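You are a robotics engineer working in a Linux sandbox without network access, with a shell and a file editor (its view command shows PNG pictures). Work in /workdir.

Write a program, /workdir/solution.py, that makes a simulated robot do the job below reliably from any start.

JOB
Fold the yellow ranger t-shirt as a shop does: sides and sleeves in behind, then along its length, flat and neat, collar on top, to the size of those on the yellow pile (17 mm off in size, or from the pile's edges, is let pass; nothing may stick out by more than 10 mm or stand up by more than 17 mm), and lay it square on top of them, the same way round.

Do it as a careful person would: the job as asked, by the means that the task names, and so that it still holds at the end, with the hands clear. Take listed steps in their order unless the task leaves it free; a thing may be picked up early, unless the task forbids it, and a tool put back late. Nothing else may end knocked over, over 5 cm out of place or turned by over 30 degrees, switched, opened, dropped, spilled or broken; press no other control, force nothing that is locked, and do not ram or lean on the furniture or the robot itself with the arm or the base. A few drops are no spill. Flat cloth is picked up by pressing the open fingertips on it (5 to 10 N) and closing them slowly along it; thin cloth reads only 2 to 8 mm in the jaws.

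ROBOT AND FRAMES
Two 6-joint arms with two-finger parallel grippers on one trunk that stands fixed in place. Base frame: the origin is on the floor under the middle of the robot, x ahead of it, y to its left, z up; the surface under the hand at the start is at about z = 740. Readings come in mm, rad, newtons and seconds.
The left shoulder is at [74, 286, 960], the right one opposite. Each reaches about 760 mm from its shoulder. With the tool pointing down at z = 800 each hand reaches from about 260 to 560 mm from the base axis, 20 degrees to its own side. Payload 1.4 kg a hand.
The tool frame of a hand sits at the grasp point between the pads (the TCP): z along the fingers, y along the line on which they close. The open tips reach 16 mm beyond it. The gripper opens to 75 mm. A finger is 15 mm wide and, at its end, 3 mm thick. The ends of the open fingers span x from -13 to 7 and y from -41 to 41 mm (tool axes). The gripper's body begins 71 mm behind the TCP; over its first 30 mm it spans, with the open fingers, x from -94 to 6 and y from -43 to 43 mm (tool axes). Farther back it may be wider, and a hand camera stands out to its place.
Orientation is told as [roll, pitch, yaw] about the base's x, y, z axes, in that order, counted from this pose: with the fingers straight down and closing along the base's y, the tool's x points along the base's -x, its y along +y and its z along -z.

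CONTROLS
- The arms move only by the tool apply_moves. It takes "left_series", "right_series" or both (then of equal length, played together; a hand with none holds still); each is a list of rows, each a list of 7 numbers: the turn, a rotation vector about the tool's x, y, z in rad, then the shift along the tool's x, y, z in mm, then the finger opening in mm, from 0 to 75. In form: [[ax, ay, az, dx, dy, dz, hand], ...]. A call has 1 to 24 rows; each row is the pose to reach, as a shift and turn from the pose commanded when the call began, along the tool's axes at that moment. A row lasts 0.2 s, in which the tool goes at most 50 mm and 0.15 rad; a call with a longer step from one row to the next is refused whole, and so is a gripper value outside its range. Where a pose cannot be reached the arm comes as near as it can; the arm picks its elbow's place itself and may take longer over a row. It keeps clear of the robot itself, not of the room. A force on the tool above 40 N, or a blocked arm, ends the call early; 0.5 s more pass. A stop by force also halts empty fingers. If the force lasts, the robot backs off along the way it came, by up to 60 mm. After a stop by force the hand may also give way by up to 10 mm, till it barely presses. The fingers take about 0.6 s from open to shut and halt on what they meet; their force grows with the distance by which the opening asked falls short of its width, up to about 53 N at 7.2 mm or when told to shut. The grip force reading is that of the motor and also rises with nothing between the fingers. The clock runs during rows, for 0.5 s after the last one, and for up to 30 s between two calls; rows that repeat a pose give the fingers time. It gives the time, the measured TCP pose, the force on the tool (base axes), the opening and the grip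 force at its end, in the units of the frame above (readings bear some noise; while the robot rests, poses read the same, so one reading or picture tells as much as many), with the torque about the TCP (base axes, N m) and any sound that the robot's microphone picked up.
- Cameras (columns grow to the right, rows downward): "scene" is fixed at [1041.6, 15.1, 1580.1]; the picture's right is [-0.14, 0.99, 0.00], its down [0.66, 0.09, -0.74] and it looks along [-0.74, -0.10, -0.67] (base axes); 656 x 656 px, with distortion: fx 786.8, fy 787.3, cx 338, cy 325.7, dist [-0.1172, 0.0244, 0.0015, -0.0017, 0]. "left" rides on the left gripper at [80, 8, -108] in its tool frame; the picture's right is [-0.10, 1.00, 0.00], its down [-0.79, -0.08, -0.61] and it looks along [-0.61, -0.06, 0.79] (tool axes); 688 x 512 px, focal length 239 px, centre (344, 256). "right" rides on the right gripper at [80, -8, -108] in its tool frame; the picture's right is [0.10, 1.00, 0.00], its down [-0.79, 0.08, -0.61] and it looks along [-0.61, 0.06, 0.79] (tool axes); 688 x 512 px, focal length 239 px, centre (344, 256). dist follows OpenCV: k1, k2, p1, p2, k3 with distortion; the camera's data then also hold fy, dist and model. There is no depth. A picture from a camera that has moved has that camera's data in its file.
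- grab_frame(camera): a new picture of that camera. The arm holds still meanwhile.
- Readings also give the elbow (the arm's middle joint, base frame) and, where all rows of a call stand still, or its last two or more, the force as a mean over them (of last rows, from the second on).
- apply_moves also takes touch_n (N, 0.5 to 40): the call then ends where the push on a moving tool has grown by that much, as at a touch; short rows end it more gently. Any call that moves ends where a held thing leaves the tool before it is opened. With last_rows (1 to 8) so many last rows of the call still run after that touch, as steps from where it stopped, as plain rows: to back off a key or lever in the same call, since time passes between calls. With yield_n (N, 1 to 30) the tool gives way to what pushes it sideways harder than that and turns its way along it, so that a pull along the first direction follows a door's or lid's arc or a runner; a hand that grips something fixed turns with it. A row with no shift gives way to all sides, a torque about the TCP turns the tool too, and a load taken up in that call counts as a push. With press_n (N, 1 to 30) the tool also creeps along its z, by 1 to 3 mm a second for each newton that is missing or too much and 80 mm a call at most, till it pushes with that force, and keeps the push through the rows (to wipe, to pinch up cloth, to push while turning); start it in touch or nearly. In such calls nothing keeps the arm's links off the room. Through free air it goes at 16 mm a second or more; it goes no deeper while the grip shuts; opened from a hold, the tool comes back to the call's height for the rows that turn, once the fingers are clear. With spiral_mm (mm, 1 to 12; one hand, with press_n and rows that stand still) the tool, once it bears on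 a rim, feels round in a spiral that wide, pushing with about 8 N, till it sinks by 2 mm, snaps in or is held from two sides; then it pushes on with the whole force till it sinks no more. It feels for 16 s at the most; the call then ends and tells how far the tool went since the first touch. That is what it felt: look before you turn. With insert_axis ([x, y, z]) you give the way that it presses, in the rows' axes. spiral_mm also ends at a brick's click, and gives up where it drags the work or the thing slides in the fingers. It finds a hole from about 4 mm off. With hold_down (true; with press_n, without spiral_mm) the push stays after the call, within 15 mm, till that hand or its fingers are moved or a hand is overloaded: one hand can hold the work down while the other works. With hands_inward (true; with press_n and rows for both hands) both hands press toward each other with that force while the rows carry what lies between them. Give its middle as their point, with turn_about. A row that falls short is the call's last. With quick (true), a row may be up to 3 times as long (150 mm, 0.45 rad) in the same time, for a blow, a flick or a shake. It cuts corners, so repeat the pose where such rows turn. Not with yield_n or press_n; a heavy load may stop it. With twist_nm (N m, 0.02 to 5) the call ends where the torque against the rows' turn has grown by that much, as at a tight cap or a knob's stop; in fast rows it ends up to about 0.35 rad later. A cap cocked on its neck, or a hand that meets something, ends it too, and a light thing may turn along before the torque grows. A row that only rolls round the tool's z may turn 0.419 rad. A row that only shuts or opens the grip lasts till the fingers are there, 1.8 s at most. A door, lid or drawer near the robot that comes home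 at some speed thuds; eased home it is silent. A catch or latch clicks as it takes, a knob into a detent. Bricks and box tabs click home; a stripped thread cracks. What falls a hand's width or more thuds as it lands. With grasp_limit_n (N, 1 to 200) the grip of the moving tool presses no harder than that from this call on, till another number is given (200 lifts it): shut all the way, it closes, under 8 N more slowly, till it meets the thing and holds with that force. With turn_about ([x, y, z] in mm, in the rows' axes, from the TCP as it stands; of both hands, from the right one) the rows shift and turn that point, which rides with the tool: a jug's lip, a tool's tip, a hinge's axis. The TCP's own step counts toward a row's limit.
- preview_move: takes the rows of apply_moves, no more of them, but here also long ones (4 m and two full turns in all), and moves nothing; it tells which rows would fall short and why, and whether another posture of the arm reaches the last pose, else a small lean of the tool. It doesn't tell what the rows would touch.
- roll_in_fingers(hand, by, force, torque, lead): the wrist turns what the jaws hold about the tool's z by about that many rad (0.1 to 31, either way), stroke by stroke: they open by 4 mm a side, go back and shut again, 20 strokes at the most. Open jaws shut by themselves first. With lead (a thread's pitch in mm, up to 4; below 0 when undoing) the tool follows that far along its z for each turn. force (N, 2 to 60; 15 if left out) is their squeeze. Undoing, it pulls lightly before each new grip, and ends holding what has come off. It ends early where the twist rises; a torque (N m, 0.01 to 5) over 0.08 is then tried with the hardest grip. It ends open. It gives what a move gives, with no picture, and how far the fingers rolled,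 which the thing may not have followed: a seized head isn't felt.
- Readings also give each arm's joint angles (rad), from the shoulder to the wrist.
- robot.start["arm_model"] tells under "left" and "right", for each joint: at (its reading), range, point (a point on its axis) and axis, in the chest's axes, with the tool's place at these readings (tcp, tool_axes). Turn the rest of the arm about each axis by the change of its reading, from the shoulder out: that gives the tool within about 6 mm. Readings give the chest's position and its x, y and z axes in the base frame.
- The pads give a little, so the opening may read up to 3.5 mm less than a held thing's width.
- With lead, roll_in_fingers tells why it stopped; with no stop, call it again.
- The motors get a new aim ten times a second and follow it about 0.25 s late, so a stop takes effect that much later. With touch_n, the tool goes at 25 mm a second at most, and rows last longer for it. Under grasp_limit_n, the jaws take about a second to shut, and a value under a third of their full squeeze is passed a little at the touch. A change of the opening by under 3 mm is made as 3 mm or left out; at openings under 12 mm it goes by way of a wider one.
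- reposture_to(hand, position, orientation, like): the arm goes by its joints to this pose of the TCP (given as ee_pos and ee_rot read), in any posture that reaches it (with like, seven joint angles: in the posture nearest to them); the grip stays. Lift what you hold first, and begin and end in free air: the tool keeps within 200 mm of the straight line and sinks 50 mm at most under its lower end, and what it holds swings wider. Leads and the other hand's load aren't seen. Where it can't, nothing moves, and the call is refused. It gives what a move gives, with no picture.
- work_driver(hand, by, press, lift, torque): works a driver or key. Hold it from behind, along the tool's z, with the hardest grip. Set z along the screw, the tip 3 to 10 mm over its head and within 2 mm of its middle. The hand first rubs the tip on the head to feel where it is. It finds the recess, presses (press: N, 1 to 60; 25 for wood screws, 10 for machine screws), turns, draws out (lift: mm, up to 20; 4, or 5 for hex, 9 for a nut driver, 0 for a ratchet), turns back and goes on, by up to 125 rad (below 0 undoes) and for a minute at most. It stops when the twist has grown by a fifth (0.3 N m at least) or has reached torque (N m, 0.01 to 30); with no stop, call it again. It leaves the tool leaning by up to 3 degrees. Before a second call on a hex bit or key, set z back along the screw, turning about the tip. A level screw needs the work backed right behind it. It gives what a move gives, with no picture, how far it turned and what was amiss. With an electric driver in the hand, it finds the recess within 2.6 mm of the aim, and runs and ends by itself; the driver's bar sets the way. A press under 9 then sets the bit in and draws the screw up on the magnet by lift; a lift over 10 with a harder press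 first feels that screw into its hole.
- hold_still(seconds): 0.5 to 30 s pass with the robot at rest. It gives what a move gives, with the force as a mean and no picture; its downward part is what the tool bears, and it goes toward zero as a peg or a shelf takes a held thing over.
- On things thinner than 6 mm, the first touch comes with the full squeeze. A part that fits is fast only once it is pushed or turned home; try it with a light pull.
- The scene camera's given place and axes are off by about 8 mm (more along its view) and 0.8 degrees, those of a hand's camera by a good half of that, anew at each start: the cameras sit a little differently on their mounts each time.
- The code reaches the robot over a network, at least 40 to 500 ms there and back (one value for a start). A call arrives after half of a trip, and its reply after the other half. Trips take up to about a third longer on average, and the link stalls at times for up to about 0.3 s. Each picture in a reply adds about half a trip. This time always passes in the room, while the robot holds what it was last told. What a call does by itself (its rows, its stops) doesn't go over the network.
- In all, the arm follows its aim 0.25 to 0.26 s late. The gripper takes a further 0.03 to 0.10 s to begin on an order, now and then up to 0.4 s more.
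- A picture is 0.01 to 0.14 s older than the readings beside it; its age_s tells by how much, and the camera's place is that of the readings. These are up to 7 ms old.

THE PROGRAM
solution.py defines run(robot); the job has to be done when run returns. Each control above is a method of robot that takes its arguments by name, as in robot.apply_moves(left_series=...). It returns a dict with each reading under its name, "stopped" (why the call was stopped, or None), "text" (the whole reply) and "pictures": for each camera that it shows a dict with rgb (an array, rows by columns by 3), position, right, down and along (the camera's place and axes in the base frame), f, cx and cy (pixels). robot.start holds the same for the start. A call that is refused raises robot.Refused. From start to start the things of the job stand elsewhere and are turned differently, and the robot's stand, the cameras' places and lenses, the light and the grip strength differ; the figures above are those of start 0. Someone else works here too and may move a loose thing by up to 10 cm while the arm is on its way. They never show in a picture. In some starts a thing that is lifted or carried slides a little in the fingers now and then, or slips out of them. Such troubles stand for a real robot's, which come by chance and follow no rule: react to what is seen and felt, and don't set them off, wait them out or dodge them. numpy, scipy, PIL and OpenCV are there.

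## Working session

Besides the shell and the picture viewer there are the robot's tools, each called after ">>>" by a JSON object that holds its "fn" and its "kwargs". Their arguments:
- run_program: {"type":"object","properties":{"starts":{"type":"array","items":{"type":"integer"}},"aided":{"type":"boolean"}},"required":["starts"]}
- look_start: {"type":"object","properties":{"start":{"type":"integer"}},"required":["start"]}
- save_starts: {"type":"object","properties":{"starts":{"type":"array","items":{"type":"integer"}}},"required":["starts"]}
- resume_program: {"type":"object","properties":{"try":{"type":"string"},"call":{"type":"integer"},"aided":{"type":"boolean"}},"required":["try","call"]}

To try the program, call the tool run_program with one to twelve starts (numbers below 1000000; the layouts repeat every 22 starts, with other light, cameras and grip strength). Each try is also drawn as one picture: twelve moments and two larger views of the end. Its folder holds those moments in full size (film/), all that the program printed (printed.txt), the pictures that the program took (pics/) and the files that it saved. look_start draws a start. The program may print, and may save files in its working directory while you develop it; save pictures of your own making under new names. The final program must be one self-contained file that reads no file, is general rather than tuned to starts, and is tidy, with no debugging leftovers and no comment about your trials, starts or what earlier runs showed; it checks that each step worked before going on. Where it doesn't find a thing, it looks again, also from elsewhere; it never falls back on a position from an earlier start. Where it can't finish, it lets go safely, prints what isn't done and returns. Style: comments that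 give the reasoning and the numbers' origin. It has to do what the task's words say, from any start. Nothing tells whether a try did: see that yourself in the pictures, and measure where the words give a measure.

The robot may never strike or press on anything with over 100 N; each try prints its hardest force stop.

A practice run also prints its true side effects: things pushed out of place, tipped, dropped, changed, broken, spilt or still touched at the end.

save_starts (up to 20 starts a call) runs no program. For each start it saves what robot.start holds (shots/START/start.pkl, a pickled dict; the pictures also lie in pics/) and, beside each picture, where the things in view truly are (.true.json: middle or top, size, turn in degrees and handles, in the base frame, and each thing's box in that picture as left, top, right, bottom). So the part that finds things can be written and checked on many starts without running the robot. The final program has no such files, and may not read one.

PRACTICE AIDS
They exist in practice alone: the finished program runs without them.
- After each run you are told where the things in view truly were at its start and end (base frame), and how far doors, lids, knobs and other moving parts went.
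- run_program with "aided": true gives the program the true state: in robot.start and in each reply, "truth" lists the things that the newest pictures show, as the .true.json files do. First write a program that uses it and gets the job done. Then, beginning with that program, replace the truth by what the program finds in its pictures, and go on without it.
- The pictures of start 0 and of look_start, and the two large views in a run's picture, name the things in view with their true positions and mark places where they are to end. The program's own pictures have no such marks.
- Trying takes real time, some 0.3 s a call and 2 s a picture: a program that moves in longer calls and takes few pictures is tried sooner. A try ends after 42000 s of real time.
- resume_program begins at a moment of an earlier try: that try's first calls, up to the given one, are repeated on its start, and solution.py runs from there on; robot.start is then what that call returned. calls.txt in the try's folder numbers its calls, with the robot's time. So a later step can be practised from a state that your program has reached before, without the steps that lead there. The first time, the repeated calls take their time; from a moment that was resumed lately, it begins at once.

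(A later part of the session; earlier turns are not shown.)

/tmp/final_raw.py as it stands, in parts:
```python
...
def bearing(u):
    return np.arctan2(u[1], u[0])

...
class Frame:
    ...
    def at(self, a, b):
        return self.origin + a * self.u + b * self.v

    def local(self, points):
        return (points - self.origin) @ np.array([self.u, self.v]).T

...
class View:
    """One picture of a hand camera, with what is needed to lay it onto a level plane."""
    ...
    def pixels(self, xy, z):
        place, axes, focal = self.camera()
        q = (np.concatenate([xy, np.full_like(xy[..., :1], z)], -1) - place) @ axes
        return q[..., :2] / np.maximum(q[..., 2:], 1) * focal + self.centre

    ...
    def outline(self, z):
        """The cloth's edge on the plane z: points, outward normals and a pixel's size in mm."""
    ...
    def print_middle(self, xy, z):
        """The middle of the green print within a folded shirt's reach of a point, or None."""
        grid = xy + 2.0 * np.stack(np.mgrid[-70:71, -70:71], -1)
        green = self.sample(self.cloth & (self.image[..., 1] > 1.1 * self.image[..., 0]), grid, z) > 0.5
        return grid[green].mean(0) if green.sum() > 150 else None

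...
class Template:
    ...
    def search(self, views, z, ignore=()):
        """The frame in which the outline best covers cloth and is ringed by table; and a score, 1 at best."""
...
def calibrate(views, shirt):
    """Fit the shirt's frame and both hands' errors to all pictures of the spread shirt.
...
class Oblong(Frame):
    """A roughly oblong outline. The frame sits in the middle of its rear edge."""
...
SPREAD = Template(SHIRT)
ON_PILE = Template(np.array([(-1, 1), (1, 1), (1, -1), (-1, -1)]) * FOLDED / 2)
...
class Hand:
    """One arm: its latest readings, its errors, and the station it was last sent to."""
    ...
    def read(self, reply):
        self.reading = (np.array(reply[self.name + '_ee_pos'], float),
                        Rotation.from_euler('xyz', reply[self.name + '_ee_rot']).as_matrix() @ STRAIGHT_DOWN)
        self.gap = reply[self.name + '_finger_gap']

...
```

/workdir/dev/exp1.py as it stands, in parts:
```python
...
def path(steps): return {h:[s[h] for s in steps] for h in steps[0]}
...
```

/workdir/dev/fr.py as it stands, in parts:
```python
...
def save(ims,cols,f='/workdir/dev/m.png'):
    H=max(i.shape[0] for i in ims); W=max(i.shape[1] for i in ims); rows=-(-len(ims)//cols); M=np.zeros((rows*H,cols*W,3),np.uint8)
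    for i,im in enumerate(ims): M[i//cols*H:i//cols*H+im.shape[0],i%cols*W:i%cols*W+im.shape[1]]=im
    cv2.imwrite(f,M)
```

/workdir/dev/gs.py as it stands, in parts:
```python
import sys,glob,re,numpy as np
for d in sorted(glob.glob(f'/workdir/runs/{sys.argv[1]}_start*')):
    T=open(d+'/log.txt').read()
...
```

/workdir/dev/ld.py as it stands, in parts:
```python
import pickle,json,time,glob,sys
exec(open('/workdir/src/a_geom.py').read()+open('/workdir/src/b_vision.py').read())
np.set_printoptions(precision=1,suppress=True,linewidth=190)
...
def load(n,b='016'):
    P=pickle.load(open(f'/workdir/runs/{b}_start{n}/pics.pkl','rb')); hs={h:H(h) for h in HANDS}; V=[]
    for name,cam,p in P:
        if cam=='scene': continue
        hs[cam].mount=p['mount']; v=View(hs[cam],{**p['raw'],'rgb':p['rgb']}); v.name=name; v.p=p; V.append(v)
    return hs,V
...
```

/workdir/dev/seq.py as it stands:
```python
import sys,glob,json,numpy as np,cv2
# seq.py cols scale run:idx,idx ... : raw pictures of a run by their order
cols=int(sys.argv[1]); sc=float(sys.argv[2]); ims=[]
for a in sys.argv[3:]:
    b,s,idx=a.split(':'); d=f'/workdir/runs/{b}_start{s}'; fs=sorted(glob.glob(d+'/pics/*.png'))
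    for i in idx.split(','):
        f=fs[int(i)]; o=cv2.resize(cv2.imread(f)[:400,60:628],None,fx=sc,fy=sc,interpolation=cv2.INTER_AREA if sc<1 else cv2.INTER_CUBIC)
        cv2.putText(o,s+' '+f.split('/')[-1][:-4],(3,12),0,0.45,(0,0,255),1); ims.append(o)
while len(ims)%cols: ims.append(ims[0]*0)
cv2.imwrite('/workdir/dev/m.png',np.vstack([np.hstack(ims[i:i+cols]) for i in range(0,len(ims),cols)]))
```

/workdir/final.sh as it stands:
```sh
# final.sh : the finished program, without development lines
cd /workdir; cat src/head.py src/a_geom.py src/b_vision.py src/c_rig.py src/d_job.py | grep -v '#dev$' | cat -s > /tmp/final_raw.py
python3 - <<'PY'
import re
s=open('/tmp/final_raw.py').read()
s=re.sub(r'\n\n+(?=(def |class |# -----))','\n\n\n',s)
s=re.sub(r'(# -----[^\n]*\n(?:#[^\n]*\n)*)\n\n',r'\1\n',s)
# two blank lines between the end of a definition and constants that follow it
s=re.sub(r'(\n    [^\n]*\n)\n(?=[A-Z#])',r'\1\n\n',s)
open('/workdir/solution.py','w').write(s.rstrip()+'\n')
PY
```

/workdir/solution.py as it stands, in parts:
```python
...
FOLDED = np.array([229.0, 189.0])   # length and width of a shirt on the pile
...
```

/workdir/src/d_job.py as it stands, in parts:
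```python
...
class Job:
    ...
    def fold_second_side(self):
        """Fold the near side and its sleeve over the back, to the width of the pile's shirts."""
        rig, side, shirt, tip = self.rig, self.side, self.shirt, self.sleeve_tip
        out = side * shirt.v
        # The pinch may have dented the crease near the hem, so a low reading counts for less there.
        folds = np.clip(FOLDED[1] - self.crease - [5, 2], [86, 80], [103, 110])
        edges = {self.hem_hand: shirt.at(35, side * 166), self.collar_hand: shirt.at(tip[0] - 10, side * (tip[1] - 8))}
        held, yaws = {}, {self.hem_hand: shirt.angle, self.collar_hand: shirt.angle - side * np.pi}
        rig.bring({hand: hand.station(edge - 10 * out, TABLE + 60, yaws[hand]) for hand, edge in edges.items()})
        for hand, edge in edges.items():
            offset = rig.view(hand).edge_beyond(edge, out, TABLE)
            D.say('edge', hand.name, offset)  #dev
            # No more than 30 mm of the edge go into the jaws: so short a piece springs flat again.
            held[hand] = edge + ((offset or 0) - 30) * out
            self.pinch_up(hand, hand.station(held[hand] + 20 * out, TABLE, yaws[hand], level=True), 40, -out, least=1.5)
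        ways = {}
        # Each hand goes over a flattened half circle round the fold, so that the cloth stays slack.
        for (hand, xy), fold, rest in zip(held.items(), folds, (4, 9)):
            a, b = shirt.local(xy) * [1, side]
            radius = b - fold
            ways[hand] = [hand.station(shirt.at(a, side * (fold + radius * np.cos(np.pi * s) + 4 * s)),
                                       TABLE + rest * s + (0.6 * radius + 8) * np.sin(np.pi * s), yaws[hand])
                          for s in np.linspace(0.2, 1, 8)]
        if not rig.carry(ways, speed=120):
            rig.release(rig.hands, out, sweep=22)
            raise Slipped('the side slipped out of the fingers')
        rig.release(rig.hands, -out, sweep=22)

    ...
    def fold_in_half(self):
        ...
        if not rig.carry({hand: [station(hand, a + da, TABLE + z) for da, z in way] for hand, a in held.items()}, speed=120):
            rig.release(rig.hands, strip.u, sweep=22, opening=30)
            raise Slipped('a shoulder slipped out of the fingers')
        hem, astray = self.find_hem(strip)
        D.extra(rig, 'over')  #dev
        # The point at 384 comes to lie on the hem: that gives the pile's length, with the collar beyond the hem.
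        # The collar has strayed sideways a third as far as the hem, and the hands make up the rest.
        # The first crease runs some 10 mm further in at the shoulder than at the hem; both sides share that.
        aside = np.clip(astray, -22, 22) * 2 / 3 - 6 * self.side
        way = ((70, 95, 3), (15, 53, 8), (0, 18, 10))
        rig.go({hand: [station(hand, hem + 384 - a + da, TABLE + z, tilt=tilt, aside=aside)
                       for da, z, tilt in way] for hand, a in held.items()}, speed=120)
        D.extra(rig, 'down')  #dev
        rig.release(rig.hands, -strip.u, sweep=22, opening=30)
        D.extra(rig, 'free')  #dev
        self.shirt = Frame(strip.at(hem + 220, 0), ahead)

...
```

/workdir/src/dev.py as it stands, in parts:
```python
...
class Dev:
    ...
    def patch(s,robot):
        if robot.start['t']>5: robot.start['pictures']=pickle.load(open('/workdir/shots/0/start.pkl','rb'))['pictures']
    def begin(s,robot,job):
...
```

>>> {"fn": "run_program", "kwargs": {"starts": [8404,8428,8452,8476,8500,8524,8548,8572,8598,8621]}}

```text
start 8404: the program ran to its end; ended at 182 s after 122 calls; force stops 0; side effects: none; picture: runs/066_start8404/film.png
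truly, at the start (base frame, mm): yellow ranger t-shirt middle [431.0, -85.0, 742.0], its own corners (two of the hem, then the upper outer ends) [[186.0, 62.0, 742.0], [214.0, -270.0, 742.0], [566.0, -327.0, 743.0], [524.0, 176.0, 743.0]], the middle of its top edge [633.0, -68.0, 742.0], 100% lying open; folded yellow t-shirt middle [354.0, -588.0, 792.0], turned -120.0 degrees; folded yellow t-shirt middle [359.0, -590.0, 771.0], turned -119.0 degrees; folded yellow t-shirt middle [356.0, -583.0, 750.0], turned -122.0 degrees
truly, at the end (base frame, mm): yellow ranger t-shirt middle [364.0, 209.0, 760.0], its own corners (two of the hem, then the upper outer ends) [[318.0, 152.0, 742.0], [328.0, 14.0, 750.0], [455.0, 102.0, 741.0], [351.0, 203.0, 759.0]], the middle of its top edge [385.0, 241.0, 741.0], 30% lying open; folded yellow t-shirt middle [354.0, -588.0, 792.0], turned -120.0 degrees; folded yellow t-shirt middle [359.0, -590.0, 771.0], turned -119.0 degrees; folded yellow t-shirt middle [356.0, -583.0, 750.0], turned -122.0 degrees
Not done: getting at the pile, laying the shirt on the pile, leaving it flat and square. Reason: the folded shirt has not come out in shape.

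start 8428: the program ran to its end; ended at 313 s after 170 calls; force stops 0; side effects: none; picture: runs/066_start8428/film.png
truly, at the start (base frame, mm): yellow ranger t-shirt middle [412.0, -39.0, 742.0], its own corners (two of the hem, then the upper outer ends) [[198.0, 150.0, 742.0], [165.0, -182.0, 742.0], [501.0, -301.0, 743.0], [551.0, 201.0, 743.0]], the middle of its top edge [614.0, -59.0, 742.0], 100% lying open; folded yellow t-shirt middle [347.0, -488.0, 792.0], turned -115.0 degrees; folded yellow t-shirt middle [354.0, -491.0, 771.0], turned -114.0 degrees; folded yellow t-shirt middle [351.0, -482.0, 750.0], turned -117.0 degrees
truly, at the end (base frame, mm): yellow ranger t-shirt middle [329.0, -489.0, 813.0], its own corners (two of the hem, then the upper outer ends) [[415.0, -485.0, 809.0], [360.0, -553.0, 812.0], [380.0, -487.0, 808.0], [346.0, -553.0, 822.0]], the middle of its top edge [437.0, -538.0, 804.0], 31% lying open; folded yellow t-shirt middle [344.0, -492.0, 792.0], turned -117.0 degrees; folded yellow t-shirt middle [352.0, -492.0, 771.0], turned -116.0 degrees; folded yellow t-shirt middle [346.0, -488.0, 750.0], turned -117.0 degrees
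The shirt lies folded on the pile.

start 8452: the program ran to its end; ended at 258 s after 170 calls; force stops 0; side effects: none; picture: runs/066_start8452/film.png
truly, at the start (base frame, mm): yellow ranger t-shirt middle [421.0, -91.0, 742.0], its own corners (two of the hem, then the upper outer ends) [[186.0, 70.0, 742.0], [193.0, -263.0, 742.0], [541.0, -341.0, 743.0], [530.0, 164.0, 743.0]], the middle of its top edge [624.0, -87.0, 742.0], 100% lying open; folded yellow t-shirt middle [298.0, -412.0, 792.0], turned -92.0 degrees; folded yellow t-shirt middle [308.0, -415.0, 771.0], turned -91.0 degrees; folded yellow t-shirt middle [302.0, -411.0, 750.0], turned -94.0 degrees
truly, at the end (base frame, mm): yellow ranger t-shirt middle [290.0, -411.0, 812.0], its own corners (two of the hem, then the upper outer ends) [[370.0, -378.0, 804.0], [345.0, -480.0, 812.0], [336.0, -387.0, 807.0], [332.0, -461.0, 815.0]], the middle of its top edge [413.0, -409.0, 804.0], 32% lying open; folded yellow t-shirt middle [306.0, -418.0, 792.0], turned -94.0 degrees; folded yellow t-shirt middle [316.0, -420.0, 771.0], turned -93.0 degrees; folded yellow t-shirt middle [309.0, -419.0, 750.0], turned -95.0 degrees
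The shirt lies folded on the pile.

start 8476: the program ran to its end; ended at 242 s after 171 calls; force stops 0; side effects: none; picture: runs/066_start8476/film.png
truly, at the start (base frame, mm): yellow ranger t-shirt middle [406.0, 2.0, 742.0], its own corners (two of the hem, then the upper outer ends) [[170.0, 161.0, 742.0], [180.0, -172.0, 742.0], [529.0, -247.0, 743.0], [513.0, 258.0, 743.0]], the middle of its top edge [609.0, 8.0, 742.0], 100% lying open; folded yellow t-shirt middle [380.0, -442.0, 792.0], turned -113.0 degrees; folded yellow t-shirt middle [387.0, -446.0, 771.0], turned -112.0 degrees; folded yellow t-shirt middle [383.0, -437.0, 750.0], turned -114.0 degrees
truly, at the end (base frame, mm): yellow ranger t-shirt middle [369.0, -443.0, 814.0], its own corners (two of the hem, then the upper outer ends) [[440.0, -453.0, 811.0], [412.0, -507.0, 815.0], [436.0, -416.0, 820.0], [387.0, -421.0, 811.0]], the middle of its top edge [477.0, -497.0, 804.0], 29% lying open; folded yellow t-shirt middle [383.0, -448.0, 792.0], turned -114.0 degrees; folded yellow t-shirt middle [391.0, -450.0, 771.0], turned -113.0 degrees; folded yellow t-shirt middle [385.0, -445.0, 750.0], turned -115.0 degrees
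The shirt lies folded on the pile.

start 8500: the program ran to its end; ended at 246 s after 170 calls; force stops 0; side effects: none; picture: runs/066_start8500/film.png
truly, at the start (base frame, mm): yellow ranger t-shirt middle [492.0, 52.0, 742.0], its own corners (two of the hem, then the upper outer ends) [[241.0, 187.0, 742.0], [284.0, -143.0, 742.0], [639.0, -183.0, 743.0], [573.0, 317.0, 743.0]], the middle of its top edge [693.0, 78.0, 742.0], 100% lying open; folded yellow t-shirt middle [352.0, -470.0, 792.0], turned -85.0 degrees; folded yellow t-shirt middle [364.0, -466.0, 771.0], turned -84.0 degrees; folded yellow t-shirt middle [358.0, -464.0, 750.0], turned -86.0 degrees
truly, at the end (base frame, mm): yellow ranger t-shirt middle [345.0, -469.0, 813.0], its own corners (two of the hem, then the upper outer ends) [[420.0, -428.0, 806.0], [408.0, -528.0, 813.0], [392.0, -436.0, 807.0], [398.0, -515.0, 821.0]], the middle of its top edge [456.0, -443.0, 804.0], 30% lying open; folded yellow t-shirt middle [370.0, -469.0, 771.0], turned -85.0 degrees; folded yellow t-shirt middle [363.0, -469.0, 750.0], turned -86.0 degrees
The shirt lies folded on the pile.

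start 8524: the program ran to its end; ended at 251 s after 180 calls; force stops 0; side effects: none; picture: runs/066_start8524/film.png
truly, at the start (base frame, mm): yellow ranger t-shirt middle [539.0, -111.0, 742.0], its own corners (two of the hem, then the upper outer ends) [[341.0, 94.0, 742.0], [282.0, -234.0, 742.0], [607.0, -380.0, 743.0], [697.0, 117.0, 743.0]], the middle of its top edge [739.0, -147.0, 742.0], 100% lying open; folded yellow t-shirt middle [392.0, -473.0, 792.0], turned -105.0 degrees; folded yellow t-shirt middle [400.0, -482.0, 771.0], turned -104.0 degrees; folded yellow t-shirt middle [395.0, -473.0, 750.0], turned -107.0 degrees
truly, at the end (base frame, mm): yellow ranger t-shirt middle [383.0, -473.0, 813.0], its own corners (two of the hem, then the upper outer ends) [[457.0, -464.0, 811.0], [444.0, -520.0, 811.0], [443.0, -436.0, 818.0], [422.0, -520.0, 810.0]], the middle of its top edge [495.0, -512.0, 804.0], 29% lying open; folded yellow t-shirt middle [395.0, -473.0, 792.0], turned -107.0 degrees; folded yellow t-shirt middle [403.0, -480.0, 771.0], turned -106.0 degrees; folded yellow t-shirt middle [398.0, -477.0, 750.0], turned -106.0 degrees
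The shirt lies folded on the pile.

start 8548: the program ran to its end; ended at 272 s after 171 calls; force stops 0; side effects: none; picture: runs/066_start8548/film.png
truly, at the start (base frame, mm): yellow ranger t-shirt middle [429.0, 110.0, 742.0], its own corners (two of the hem, then the upper outer ends) [[207.0, 289.0, 742.0], [189.0, -43.0, 742.0], [530.0, -148.0, 743.0], [557.0, 356.0, 743.0]], the middle of its top edge [632.0, 99.0, 742.0], 100% lying open; folded yellow t-shirt middle [441.0, -367.0, 792.0], turned -95.0 degrees; folded yellow t-shirt middle [452.0, -372.0, 771.0], turned -94.0 degrees; folded yellow t-shirt middle [446.0, -368.0, 750.0], turned -96.0 degrees
truly, at the end (base frame, mm): yellow ranger t-shirt middle [425.0, -368.0, 813.0], its own corners (two of the hem, then the upper outer ends) [[499.0, -332.0, 812.0], [494.0, -412.0, 809.0], [477.0, -330.0, 816.0], [481.0, -403.0, 808.0]], the middle of its top edge [544.0, -387.0, 804.0], 30% lying open; folded yellow t-shirt middle [442.0, -376.0, 750.0], turned -97.0 degrees
The shirt lies folded on the pile.

start 8572: the program ran to its end; ended at 261 s after 156 calls; force stops 0; side effects: none; picture: runs/066_start8572/film.png
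truly, at the start (base frame, mm): yellow ranger t-shirt middle [537.0, 94.0, 742.0], its own corners (two of the hem, then the upper outer ends) [[278.0, 213.0, 742.0], [342.0, -114.0, 742.0], [698.0, -132.0, 743.0], [601.0, 364.0, 743.0]], the middle of its top edge [736.0, 133.0, 742.0], 100% lying open; folded yellow t-shirt middle [400.0, -286.0, 792.0], turned -84.0 degrees; folded yellow t-shirt middle [412.0, -282.0, 771.0], turned -83.0 degrees; folded yellow t-shirt middle [406.0, -279.0, 750.0], turned -86.0 degrees
truly, at the end (base frame, mm): yellow ranger t-shirt middle [381.0, -289.0, 813.0], its own corners (two of the hem, then the upper outer ends) [[461.0, -246.0, 808.0], [462.0, -331.0, 812.0], [367.0, -299.0, 811.0], [428.0, -333.0, 817.0]], the middle of its top edge [504.0, -268.0, 804.0], 30% lying open; folded yellow t-shirt middle [400.0, -285.0, 792.0], turned -84.0 degrees; folded yellow t-shirt middle [412.0, -281.0, 771.0], turned -83.0 degrees; folded yellow t-shirt middle [406.0, -279.0, 750.0], turned -86.0 degrees
The shirt lies folded on the pile.

start 8598: the program ran to its end; ended at 233 s after 170 calls; force stops 0; side effects: none; picture: runs/066_start8598/film.png
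truly, at the start (base frame, mm): yellow ranger t-shirt middle [442.0, 7.0, 742.0], its own corners (two of the hem, then the upper outer ends) [[173.0, 102.0, 742.0], [266.0, -218.0, 742.0], [622.0, -204.0, 743.0], [482.0, 281.0, 743.0]], the middle of its top edge [637.0, 63.0, 742.0], 100% lying open; folded yellow t-shirt middle [343.0, -402.0, 792.0], turned -79.0 degrees; folded yellow t-shirt middle [354.0, -396.0, 771.0], turned -78.0 degrees; folded yellow t-shirt middle [348.0, -392.0, 750.0], turned -80.0 degrees
truly, at the end (base frame, mm): yellow ranger t-shirt middle [328.0, -404.0, 813.0], its own corners (two of the hem, then the upper outer ends) [[397.0, -370.0, 810.0], [394.0, -436.0, 812.0], [355.0, -368.0, 810.0], [379.0, -455.0, 819.0]], the middle of its top edge [442.0, -369.0, 804.0], 29% lying open; folded yellow t-shirt middle [343.0, -403.0, 792.0], turned -80.0 degrees
The shirt lies folded on the pile.

start 8621: the program ran to its end; ended at 286 s after 183 calls; force stops 0; side effects: none; picture: runs/066_start8621/film.png
truly, at the start (base frame, mm): yellow ranger t-shirt middle [541.0, -52.0, 742.0], its own corners (two of the hem, then the upper outer ends) [[324.0, 134.0, 742.0], [296.0, -198.0, 742.0], [634.0, -313.0, 743.0], [676.0, 190.0, 743.0]], the middle of its top edge [743.0, -69.0, 742.0], 100% lying open; folded yellow t-shirt middle [500.0, -491.0, 792.0], turned -122.0 degrees; folded yellow t-shirt middle [505.0, -494.0, 771.0], turned -121.0 degrees; folded yellow t-shirt middle [503.0, -487.0, 750.0], turned -123.0 degrees
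truly, at the end (base frame, mm): yellow ranger t-shirt middle [483.0, -472.0, 815.0], its own corners (two of the hem, then the upper outer ends) [[532.0, -514.0, 811.0], [527.0, -532.0, 809.0], [553.0, -450.0, 822.0], [479.0, -537.0, 812.0]], the middle of its top edge [584.0, -524.0, 804.0], 27% lying open; folded yellow t-shirt middle [495.0, -480.0, 792.0], turned -121.0 degrees; folded yellow t-shirt middle [502.0, -481.0, 771.0], turned -120.0 degrees; folded yellow t-shirt middle [499.0, -468.0, 750.0], turned -112.0 degrees
The shirt lies folded on the pile.
```

View /workdir/runs/066_start8404/film.png

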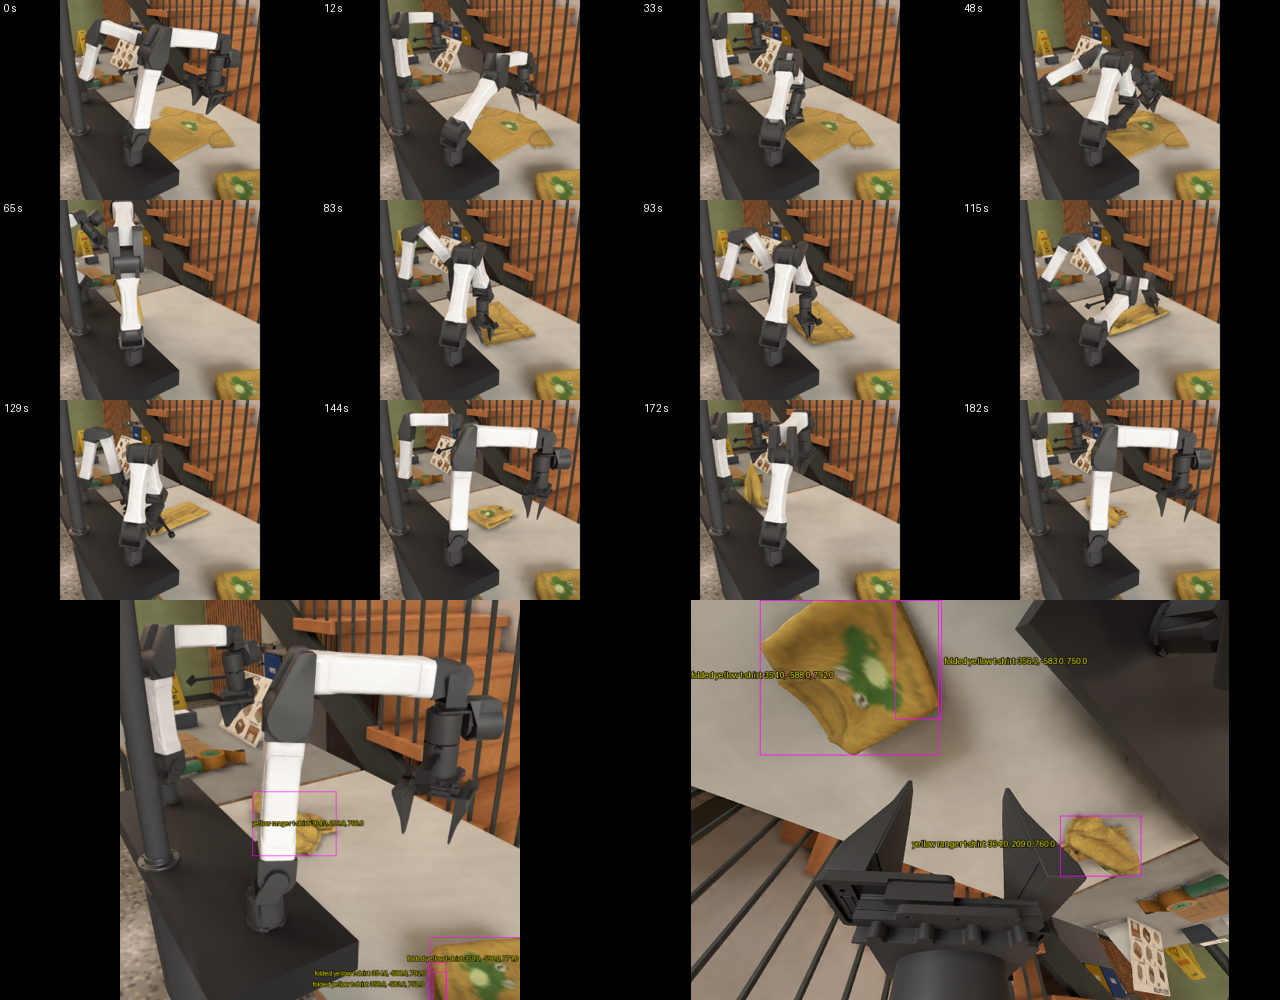

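```bash
cd /workdir; ls runs/066_start8404/pics/*.png | xargs -n1 basename | tr '\n' ' '; ls runs/066_start8404/film; tail -50 runs/066_start8404/calls.txt | tr '\n' ';'; python3 dev/seq.py 3 0.8 066:8404:-14,-13,-10,-9,-8,-7,-6,-5,-4,-3,-2,-1
```

```text
000_left.png 000_right.png 000_scene.png 003_left.png 007_right.png 009_right.png 011_right.png 014_right.png 017_left.png 019_left.png 022_left.png 026_right.png 028_right.png 055_right.png 058_right.png 065_left.png 080_right.png 093_right.png 097_left.png 098_right.png 107_left.png 108_right.png 116_left.png 120_right.png 134_left.png 139_right.png 142_left.png 145_right.png 00_0s.png
01_12s.png
02_33s.png
03_48s.png
04_65s.png
05_83s.png
06_93s.png
07_115s.png
08_129s.png
09_144s.png
10_172s.png
11_182s.png
73 117.9 s reposture_to;74 119.2 s reposture_to;75 120.9 s apply_moves;76 121.1 s grab_frame;77 123.1 s reposture_to;78 124.6 s reposture_to;79 124.8 s grab_frame;80 125.1 s grab_frame;81 126.5 s apply_moves;82 127.4 s apply_moves;83 128.7 s apply_moves;84 130.6 s apply_moves;85 131.7 s apply_moves;86 136.0 s apply_moves;87 136.2 s grab_frame;88 136.5 s grab_frame;89 138.7 s apply_moves;90 139.8 s apply_moves;91 141.3 s apply_moves;92 142.9 s reposture_to;93 144.3 s reposture_to;94 146.6 s apply_moves;95 146.8 s grab_frame;96 148.4 s reposture_to;97 150.0 s reposture_to;98 151.7 s apply_moves;99 151.9 s grab_frame;100 153.4 s reposture_to;101 154.8 s reposture_to;102 156.2 s apply_moves;103 158.3 s apply_moves;104 159.6 s apply_moves;105 160.9 s apply_moves;106 163.0 s apply_moves;107 164.3 s apply_moves;108 165.7 s reposture_to;109 167.1 s reposture_to;110 168.6 s apply_moves;111 168.7 s grab_frame;112 170.3 s reposture_to;113 172.0 s reposture_to;114 173.5 s apply_moves;115 173.7 s grab_frame;116 175.4 s reposture_to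;117 176.8 s reposture_to;118 177.2 s grab_frame;119 178.7 s reposture_to;120 180.3 s reposture_to;121 180.4 s grab_frame;122 182.1 s reposture_to;
```

View /workdir/dev/m.png

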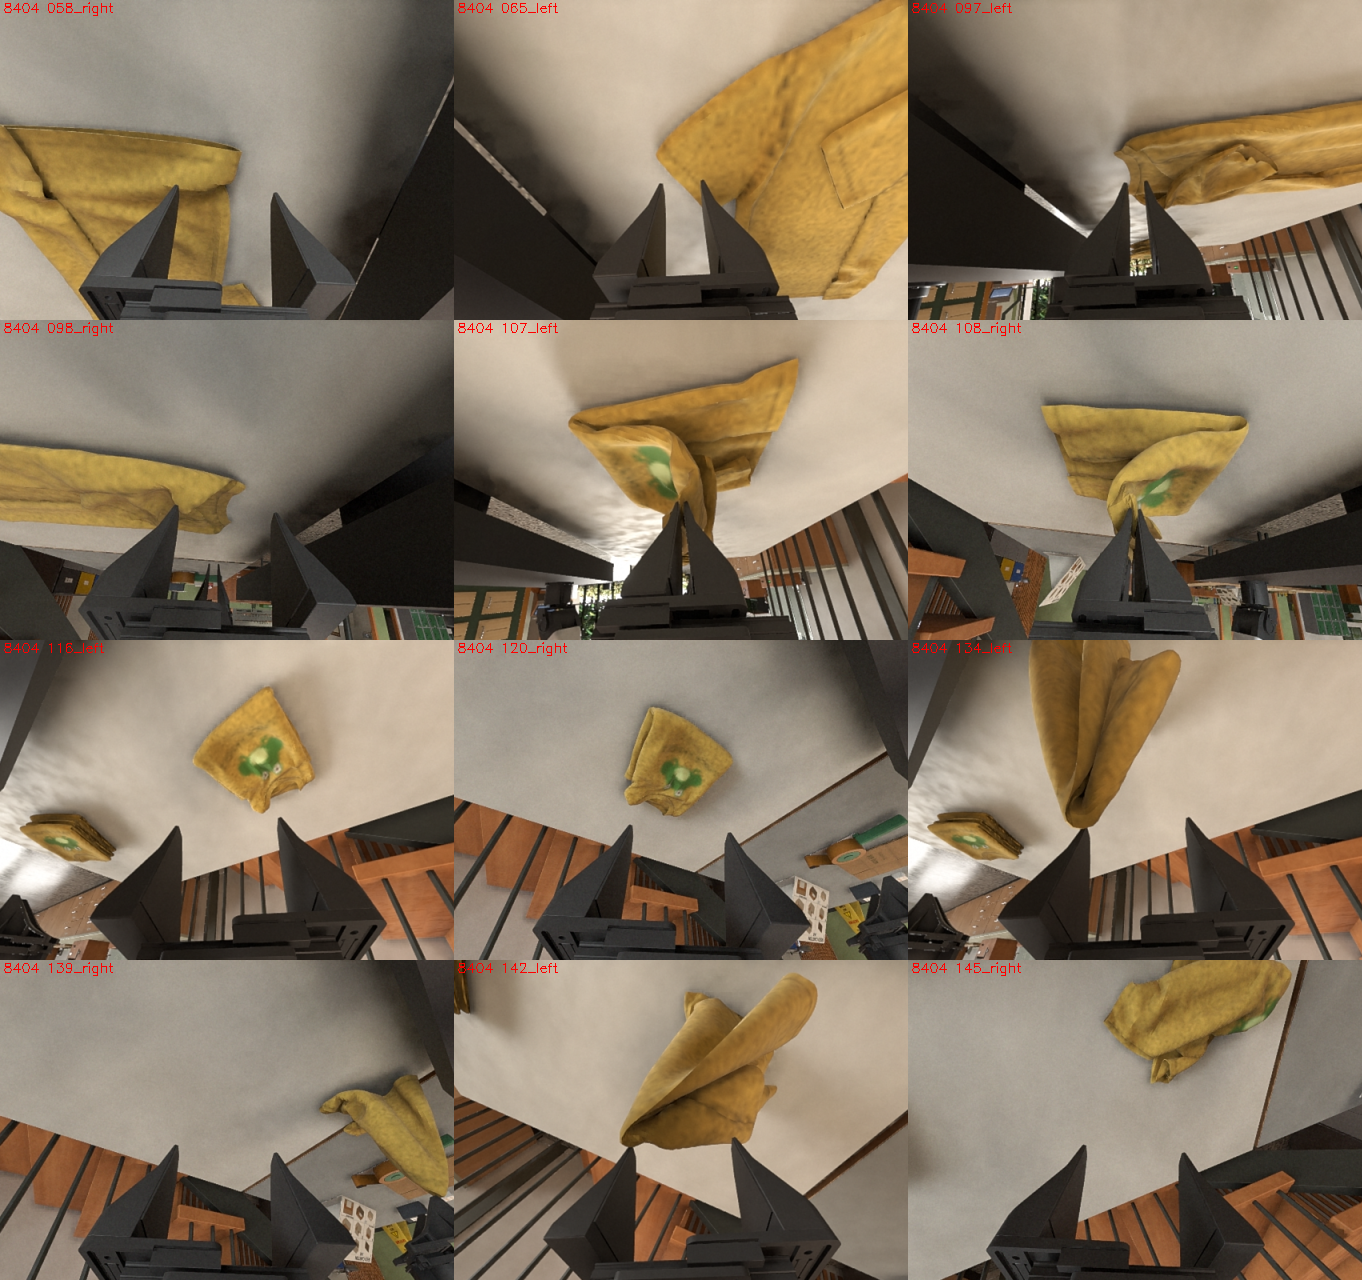

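```bash
cd /workdir; cat > dev/fin.py <<'E'
# fin.py BATCH : redo the calibration from a final-form run's pictures and measure its last view of the pile
import sys,glob,json,pickle,numpy as np,cv2
sys.path[:0]=['/workdir/src','/workdir/dev']; import final_062 as S
from fr import save
from multiprocessing import Pool
start=pickle.load(open('/workdir/shots/0/start.pkl','rb'))
def one(d):
    H={n:S.Hand(n,start) for n in ('left','right')}; fs=sorted(glob.glob(d+'/pics/*.png'))[3:]
    def V(f):
        p=json.load(open(f[:-3]+'json')); p['rgb']=cv2.imread(f)[...,::-1].copy(); return S.View(H[f.split('_')[-1][:-4]],p)
    vs=[V(f) for f in fs[:8]]; sh,_=S.SPREAD.search(vs[:2],S.TABLE); sh,_=S.calibrate(vs[:2],sh); sh,miss=S.calibrate(vs,sh)
    v=V(fs[-1]); z=814; r,_=S.ON_PILE.search([v],z,[]); pr=v.print_middle(r.origin,z+9); P,N,_=v.outline(z); near=(abs(r.local(P))<140).all(1)&((N*(P-r.origin)).sum(1)>50)
    o=S.Oblong(P[near],N[near],r.angle); o=S.Oblong(P[near],N[near],S.bearing(o.middle.origin-pr)); m=o.middle
    res=0.75; a,b=np.meshgrid(np.arange(150,-140,-res),np.arange(125,-125,-res),indexing='ij'); at=v.pixels(m.origin+a[...,None]*m.u+b[...,None]*m.v,z).astype(np.float32)
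    im=cv2.convertScaleAbs(cv2.remap(cv2.imread(fs[-1]),at[...,0],at[...,1],cv2.INTER_CUBIC),alpha=1.2); q=m.local(P[near]); L,W=np.ptp(q,axis=0); c=(q.max(0)+q.min(0))/2
    cv2.rectangle(im,(int((125-c[1]-94.5)/res),int((150-c[0]-114.5)/res)),(int((125-c[1]+94.5)/res),int((150-c[0]+114.5)/res)),(255,0,0),1)
    t='%s ext %.0f x %.0f w %.0f'%(d[-4:],L,W,o.width); cv2.putText(im,t,(3,12),0,0.45,(0,0,255),1); return im,t+' miss %.1f '%miss+''.join(f.split('_')[-1][0] for f in fs[8:])
ds=[d for d in sorted(glob.glob(f'/workdir/runs/{sys.argv[1]}_start*')) if 'lies folded' in open(d+'/printed.txt').read()]
R=Pool(4).map(one,ds); print(*[t for _,t in R],sep='\n'); save([i for i,_ in R],4)
E
OMP_NUM_THREADS=1 python3 dev/fin.py 066; ls runs/057_start6746; tail -32 runs/057_start6746/log.txt | cut -c1-200
```

```text
8428 ext 203 x 238 w 227 miss 1.0 rrrrlrrlrlrlrlrrrrlrr
8452 ext 207 x 241 w 226 miss 0.8 rrrrlrrlrlrlrlrrrrlrr
8476 ext 236 x 191 w 186 miss 0.9 rlrlrrrlrlrlrlrrrrlrr
8500 ext 208 x 232 w 218 miss 1.6 rrrrlrrlrlrlrlrrrrlrr
8524 ext 232 x 195 w 184 miss 1.2 rlrlrrrlrllrlrlrrrrlrr
8548 ext 228 x 203 w 194 miss 0.9 rlrlrrrlrlrlrlrrrrlrr
8572 ext 200 x 231 w 221 miss 1.9 rrrrlrrlrlrlrlrrrlr
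8598 ext 196 x 232 w 220 miss 1.0 rrrrlrrlrlrlrlrrrrlrr
8621 ext 193 x 238 w 225 miss 1.5 rlrlrrrlrlrlrlrrrrllrr
calls.txt
film.png
log.txt
pics.pkl
printed.txt
reply.txt
solution.py
state_fold_in_half.pkl
state_fold_second_side.pkl
state_put_pile_back.pkl
state_see_it_flat.pkl
state_swing_round.pkl
state_turn_over.pkl
118.3 w1741 FORCED SLIP ('fold_in_half', 'l', 0.5)
122.7 w1837 fold_in_half/carry | l 228,137,894 e -2,0,-1 F -3,0,-1 g 0.0 | r 234,-43,898 e -1,4,2 F -2,-1,-1 g 4.4  
122.7 w1837 SLIP 0.0 4.4
125.1 w1901 fold_in_half/carry | l 294,113,772 e 0,1,1 F -1,2,2 g 0.0 | r 298,-14,769 e 3,3,7 F -1,-3,3 g 4.4  
126.1 w1930 fold_in_half/release | l 277,112,768 e -2,2,-4 F 4,-1,-2 g 30.2 | r 284,-15,762 e 4,2,0 F 3,2,-1 g 29.8  
127.5 w1963 fold_in_half/release | l 266,113,846 e -2,3,-6 F 0,-1,-3 g 30.2 | r 266,-17,838 e -3,1,-4 F -1,1,-3 g 29.8  
128.9 w1982 park/jump | l 301,428,1009 e 1,-2,-1 F -2,0,-4 g 30.2  
130.6 w1984 measure/jump | r 350,24,1034 e 0,-1,2 F -3,-7,-4 g 29.8  
132.8 w1986 measure_strip/measure | r 351,24,1035 e 1,-1,2 F 0,-1,-1 g 75.0  
132.8 w1987 strip (520,74 198.3) 322 x 194 [(98, -96), (97, -97), (97, -97)]
134.6 w1989 park/jump | r 306,-432,1009 e 6,-2,-1 F 4,-1,3 g 75.0  
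136.3 w1990 measure/jump | l 283,39,1043 e 0,-2,0 F -2,7,-5 g 30.2  
138.1 w1991 measure_strip/measure | l 283,40,1044 e 0,-2,1 F 0,0,1 g 75.0  
138.1 w1993 strip (519,73 198.6) 335 x 192 [(95, -96), (96, -96), (96, -96)]
138.1 w1993 Traceback (most recent call last):
  File "solution.py", line 1486, in carry_out
    insist(step)
    ~~~~~~^^^^^^
  File "solution.py", line 1475, in insist
    return step()
  File "solution.py", line 1199, in fold_in_half
    strip = self.measure_strip()
  File "solution.py", line 957, in measure_strip
    return self.measure('strip', self.shirt, 430, TABLE + 5, [[(self.rig.right, yaw)], [(self.rig.left, -yaw)]])
           ~~~~~~~~~~~~^^^^^^^^^^^^^^^^^^^^^^^^^^^^^^^^^^^^^^^^^^^^^^^^^^^^^^^^^^^^^^^^^^^^^^^^^^^^^^^^^^^^^^^^^
  File "solution.py", line 953, in measure
    raise Failed('the folded shirt has not come out in shape')
<run_path>.Failed: the folded shirt has not come out in shape

140.0 w1994 park/jump | l 304,432,1009 e 4,2,-1 F 2,0,0 g 75.0  
140.0 w1994 STATE put_pile_back
140.0 w1994 PILE end (406,-279 4.0) (6, -3, 3) (-6, -7, 2)
```

View /workdir/dev/m.png

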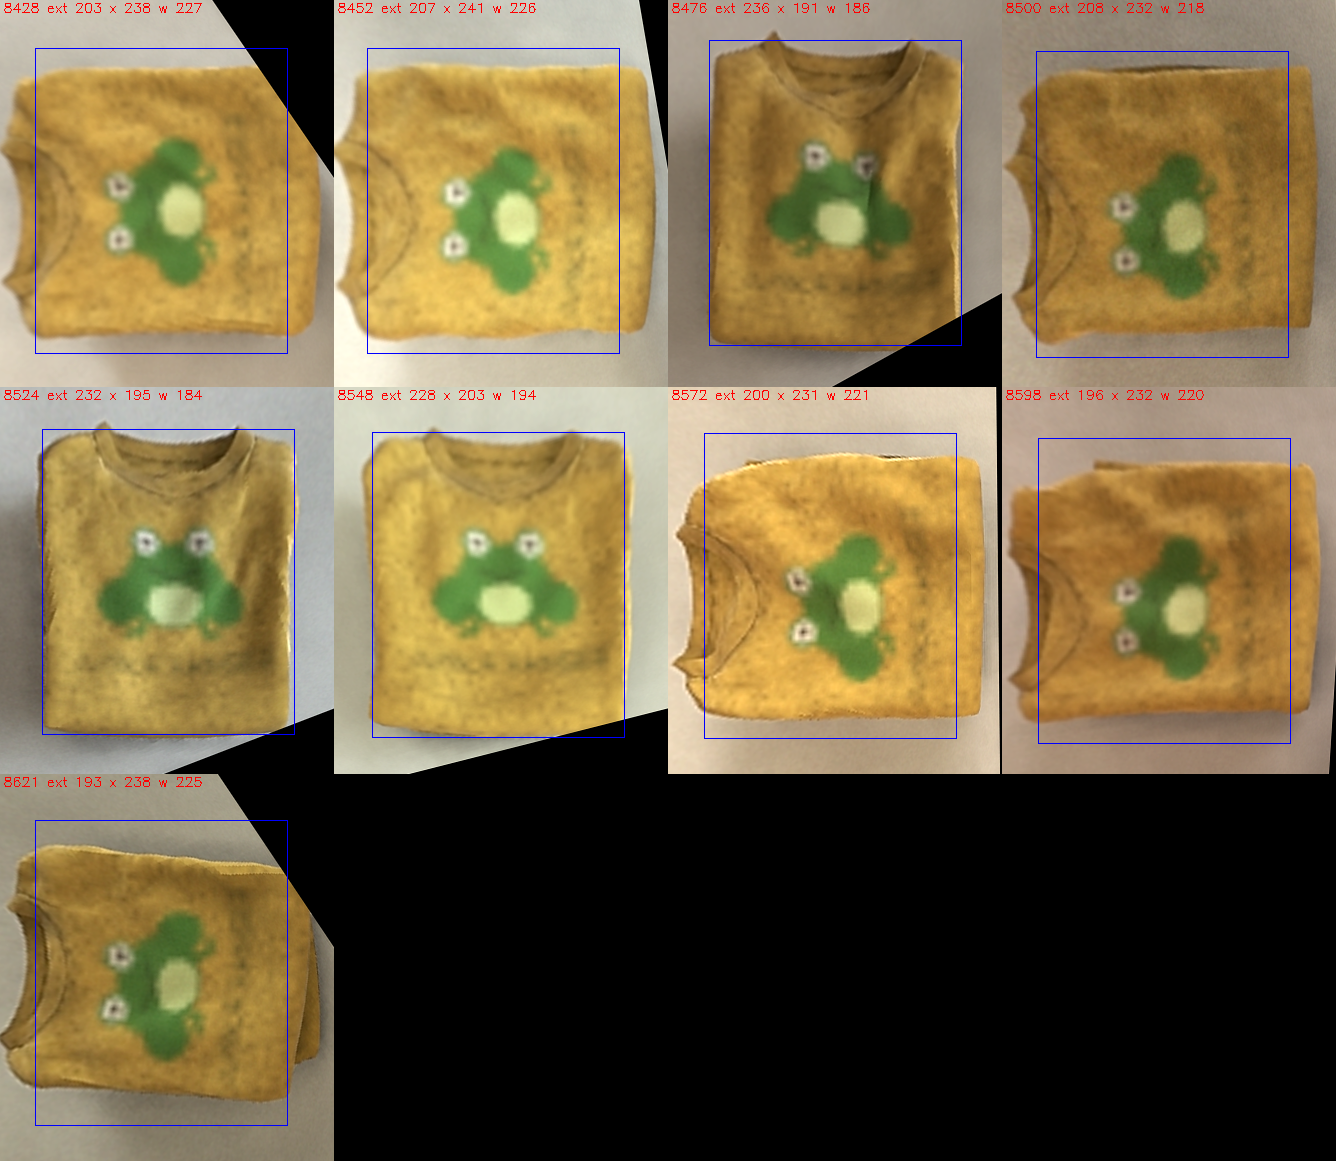

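```bash
cd /workdir; python3 - <<'E'
s=open('src/d_job.py').read()
old="""        folds = np.clip(FOLDED[1] - self.crease - [5, 2], [86, 80], [103, 110])
"""
new="""        # With the collar on the left, the fold settles some 4 mm further out.
        folds = np.clip(FOLDED[1] - self.crease - [5, 2] - 4 * (side > 0), [86, 80], [103, 110])
"""
assert old in s; s=s.replace(old,new)
assert "2 / 3 - 6 * self.side" in s; s=s.replace("2 / 3 - 6 * self.side","2 / 3 - 8 * self.side")
open('src/d_job.py','w').write(s)
E
bash final.sh; grep -n "[^A-Z]D\.\|VARS\|#dev" solution.py; python3 -c "import solution; print('ok')"; diff solution.py src/final_062.py; cp solution.py src/final_067.py; cp src/d_job.py src/d_job_067.py
python3 -c "
L=[1,7,0,4,8,11,15,18,20,19,9,5]
print([22*(394+i)+l for i,l in enumerate(L)])"
```

```text
ok
1001,1002c1001
<         # With the collar on the left, the fold settles some 4 mm further out.
<         folds = np.clip(FOLDED[1] - self.crease - [5, 2] - 4 * (side > 0), [86, 80], [103, 110])
---
>         folds = np.clip(FOLDED[1] - self.crease - [5, 2], [86, 80], [103, 110])
1117c1116
<         aside = np.clip(astray, -22, 22) * 2 / 3 - 8 * self.side
---
>         aside = np.clip(astray, -22, 22) * 2 / 3 - 6 * self.side
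[8669, 8697, 8712, 8738, 8764, 8789, 8815, 8840, 8864, 8885, 8897, 8915]
```

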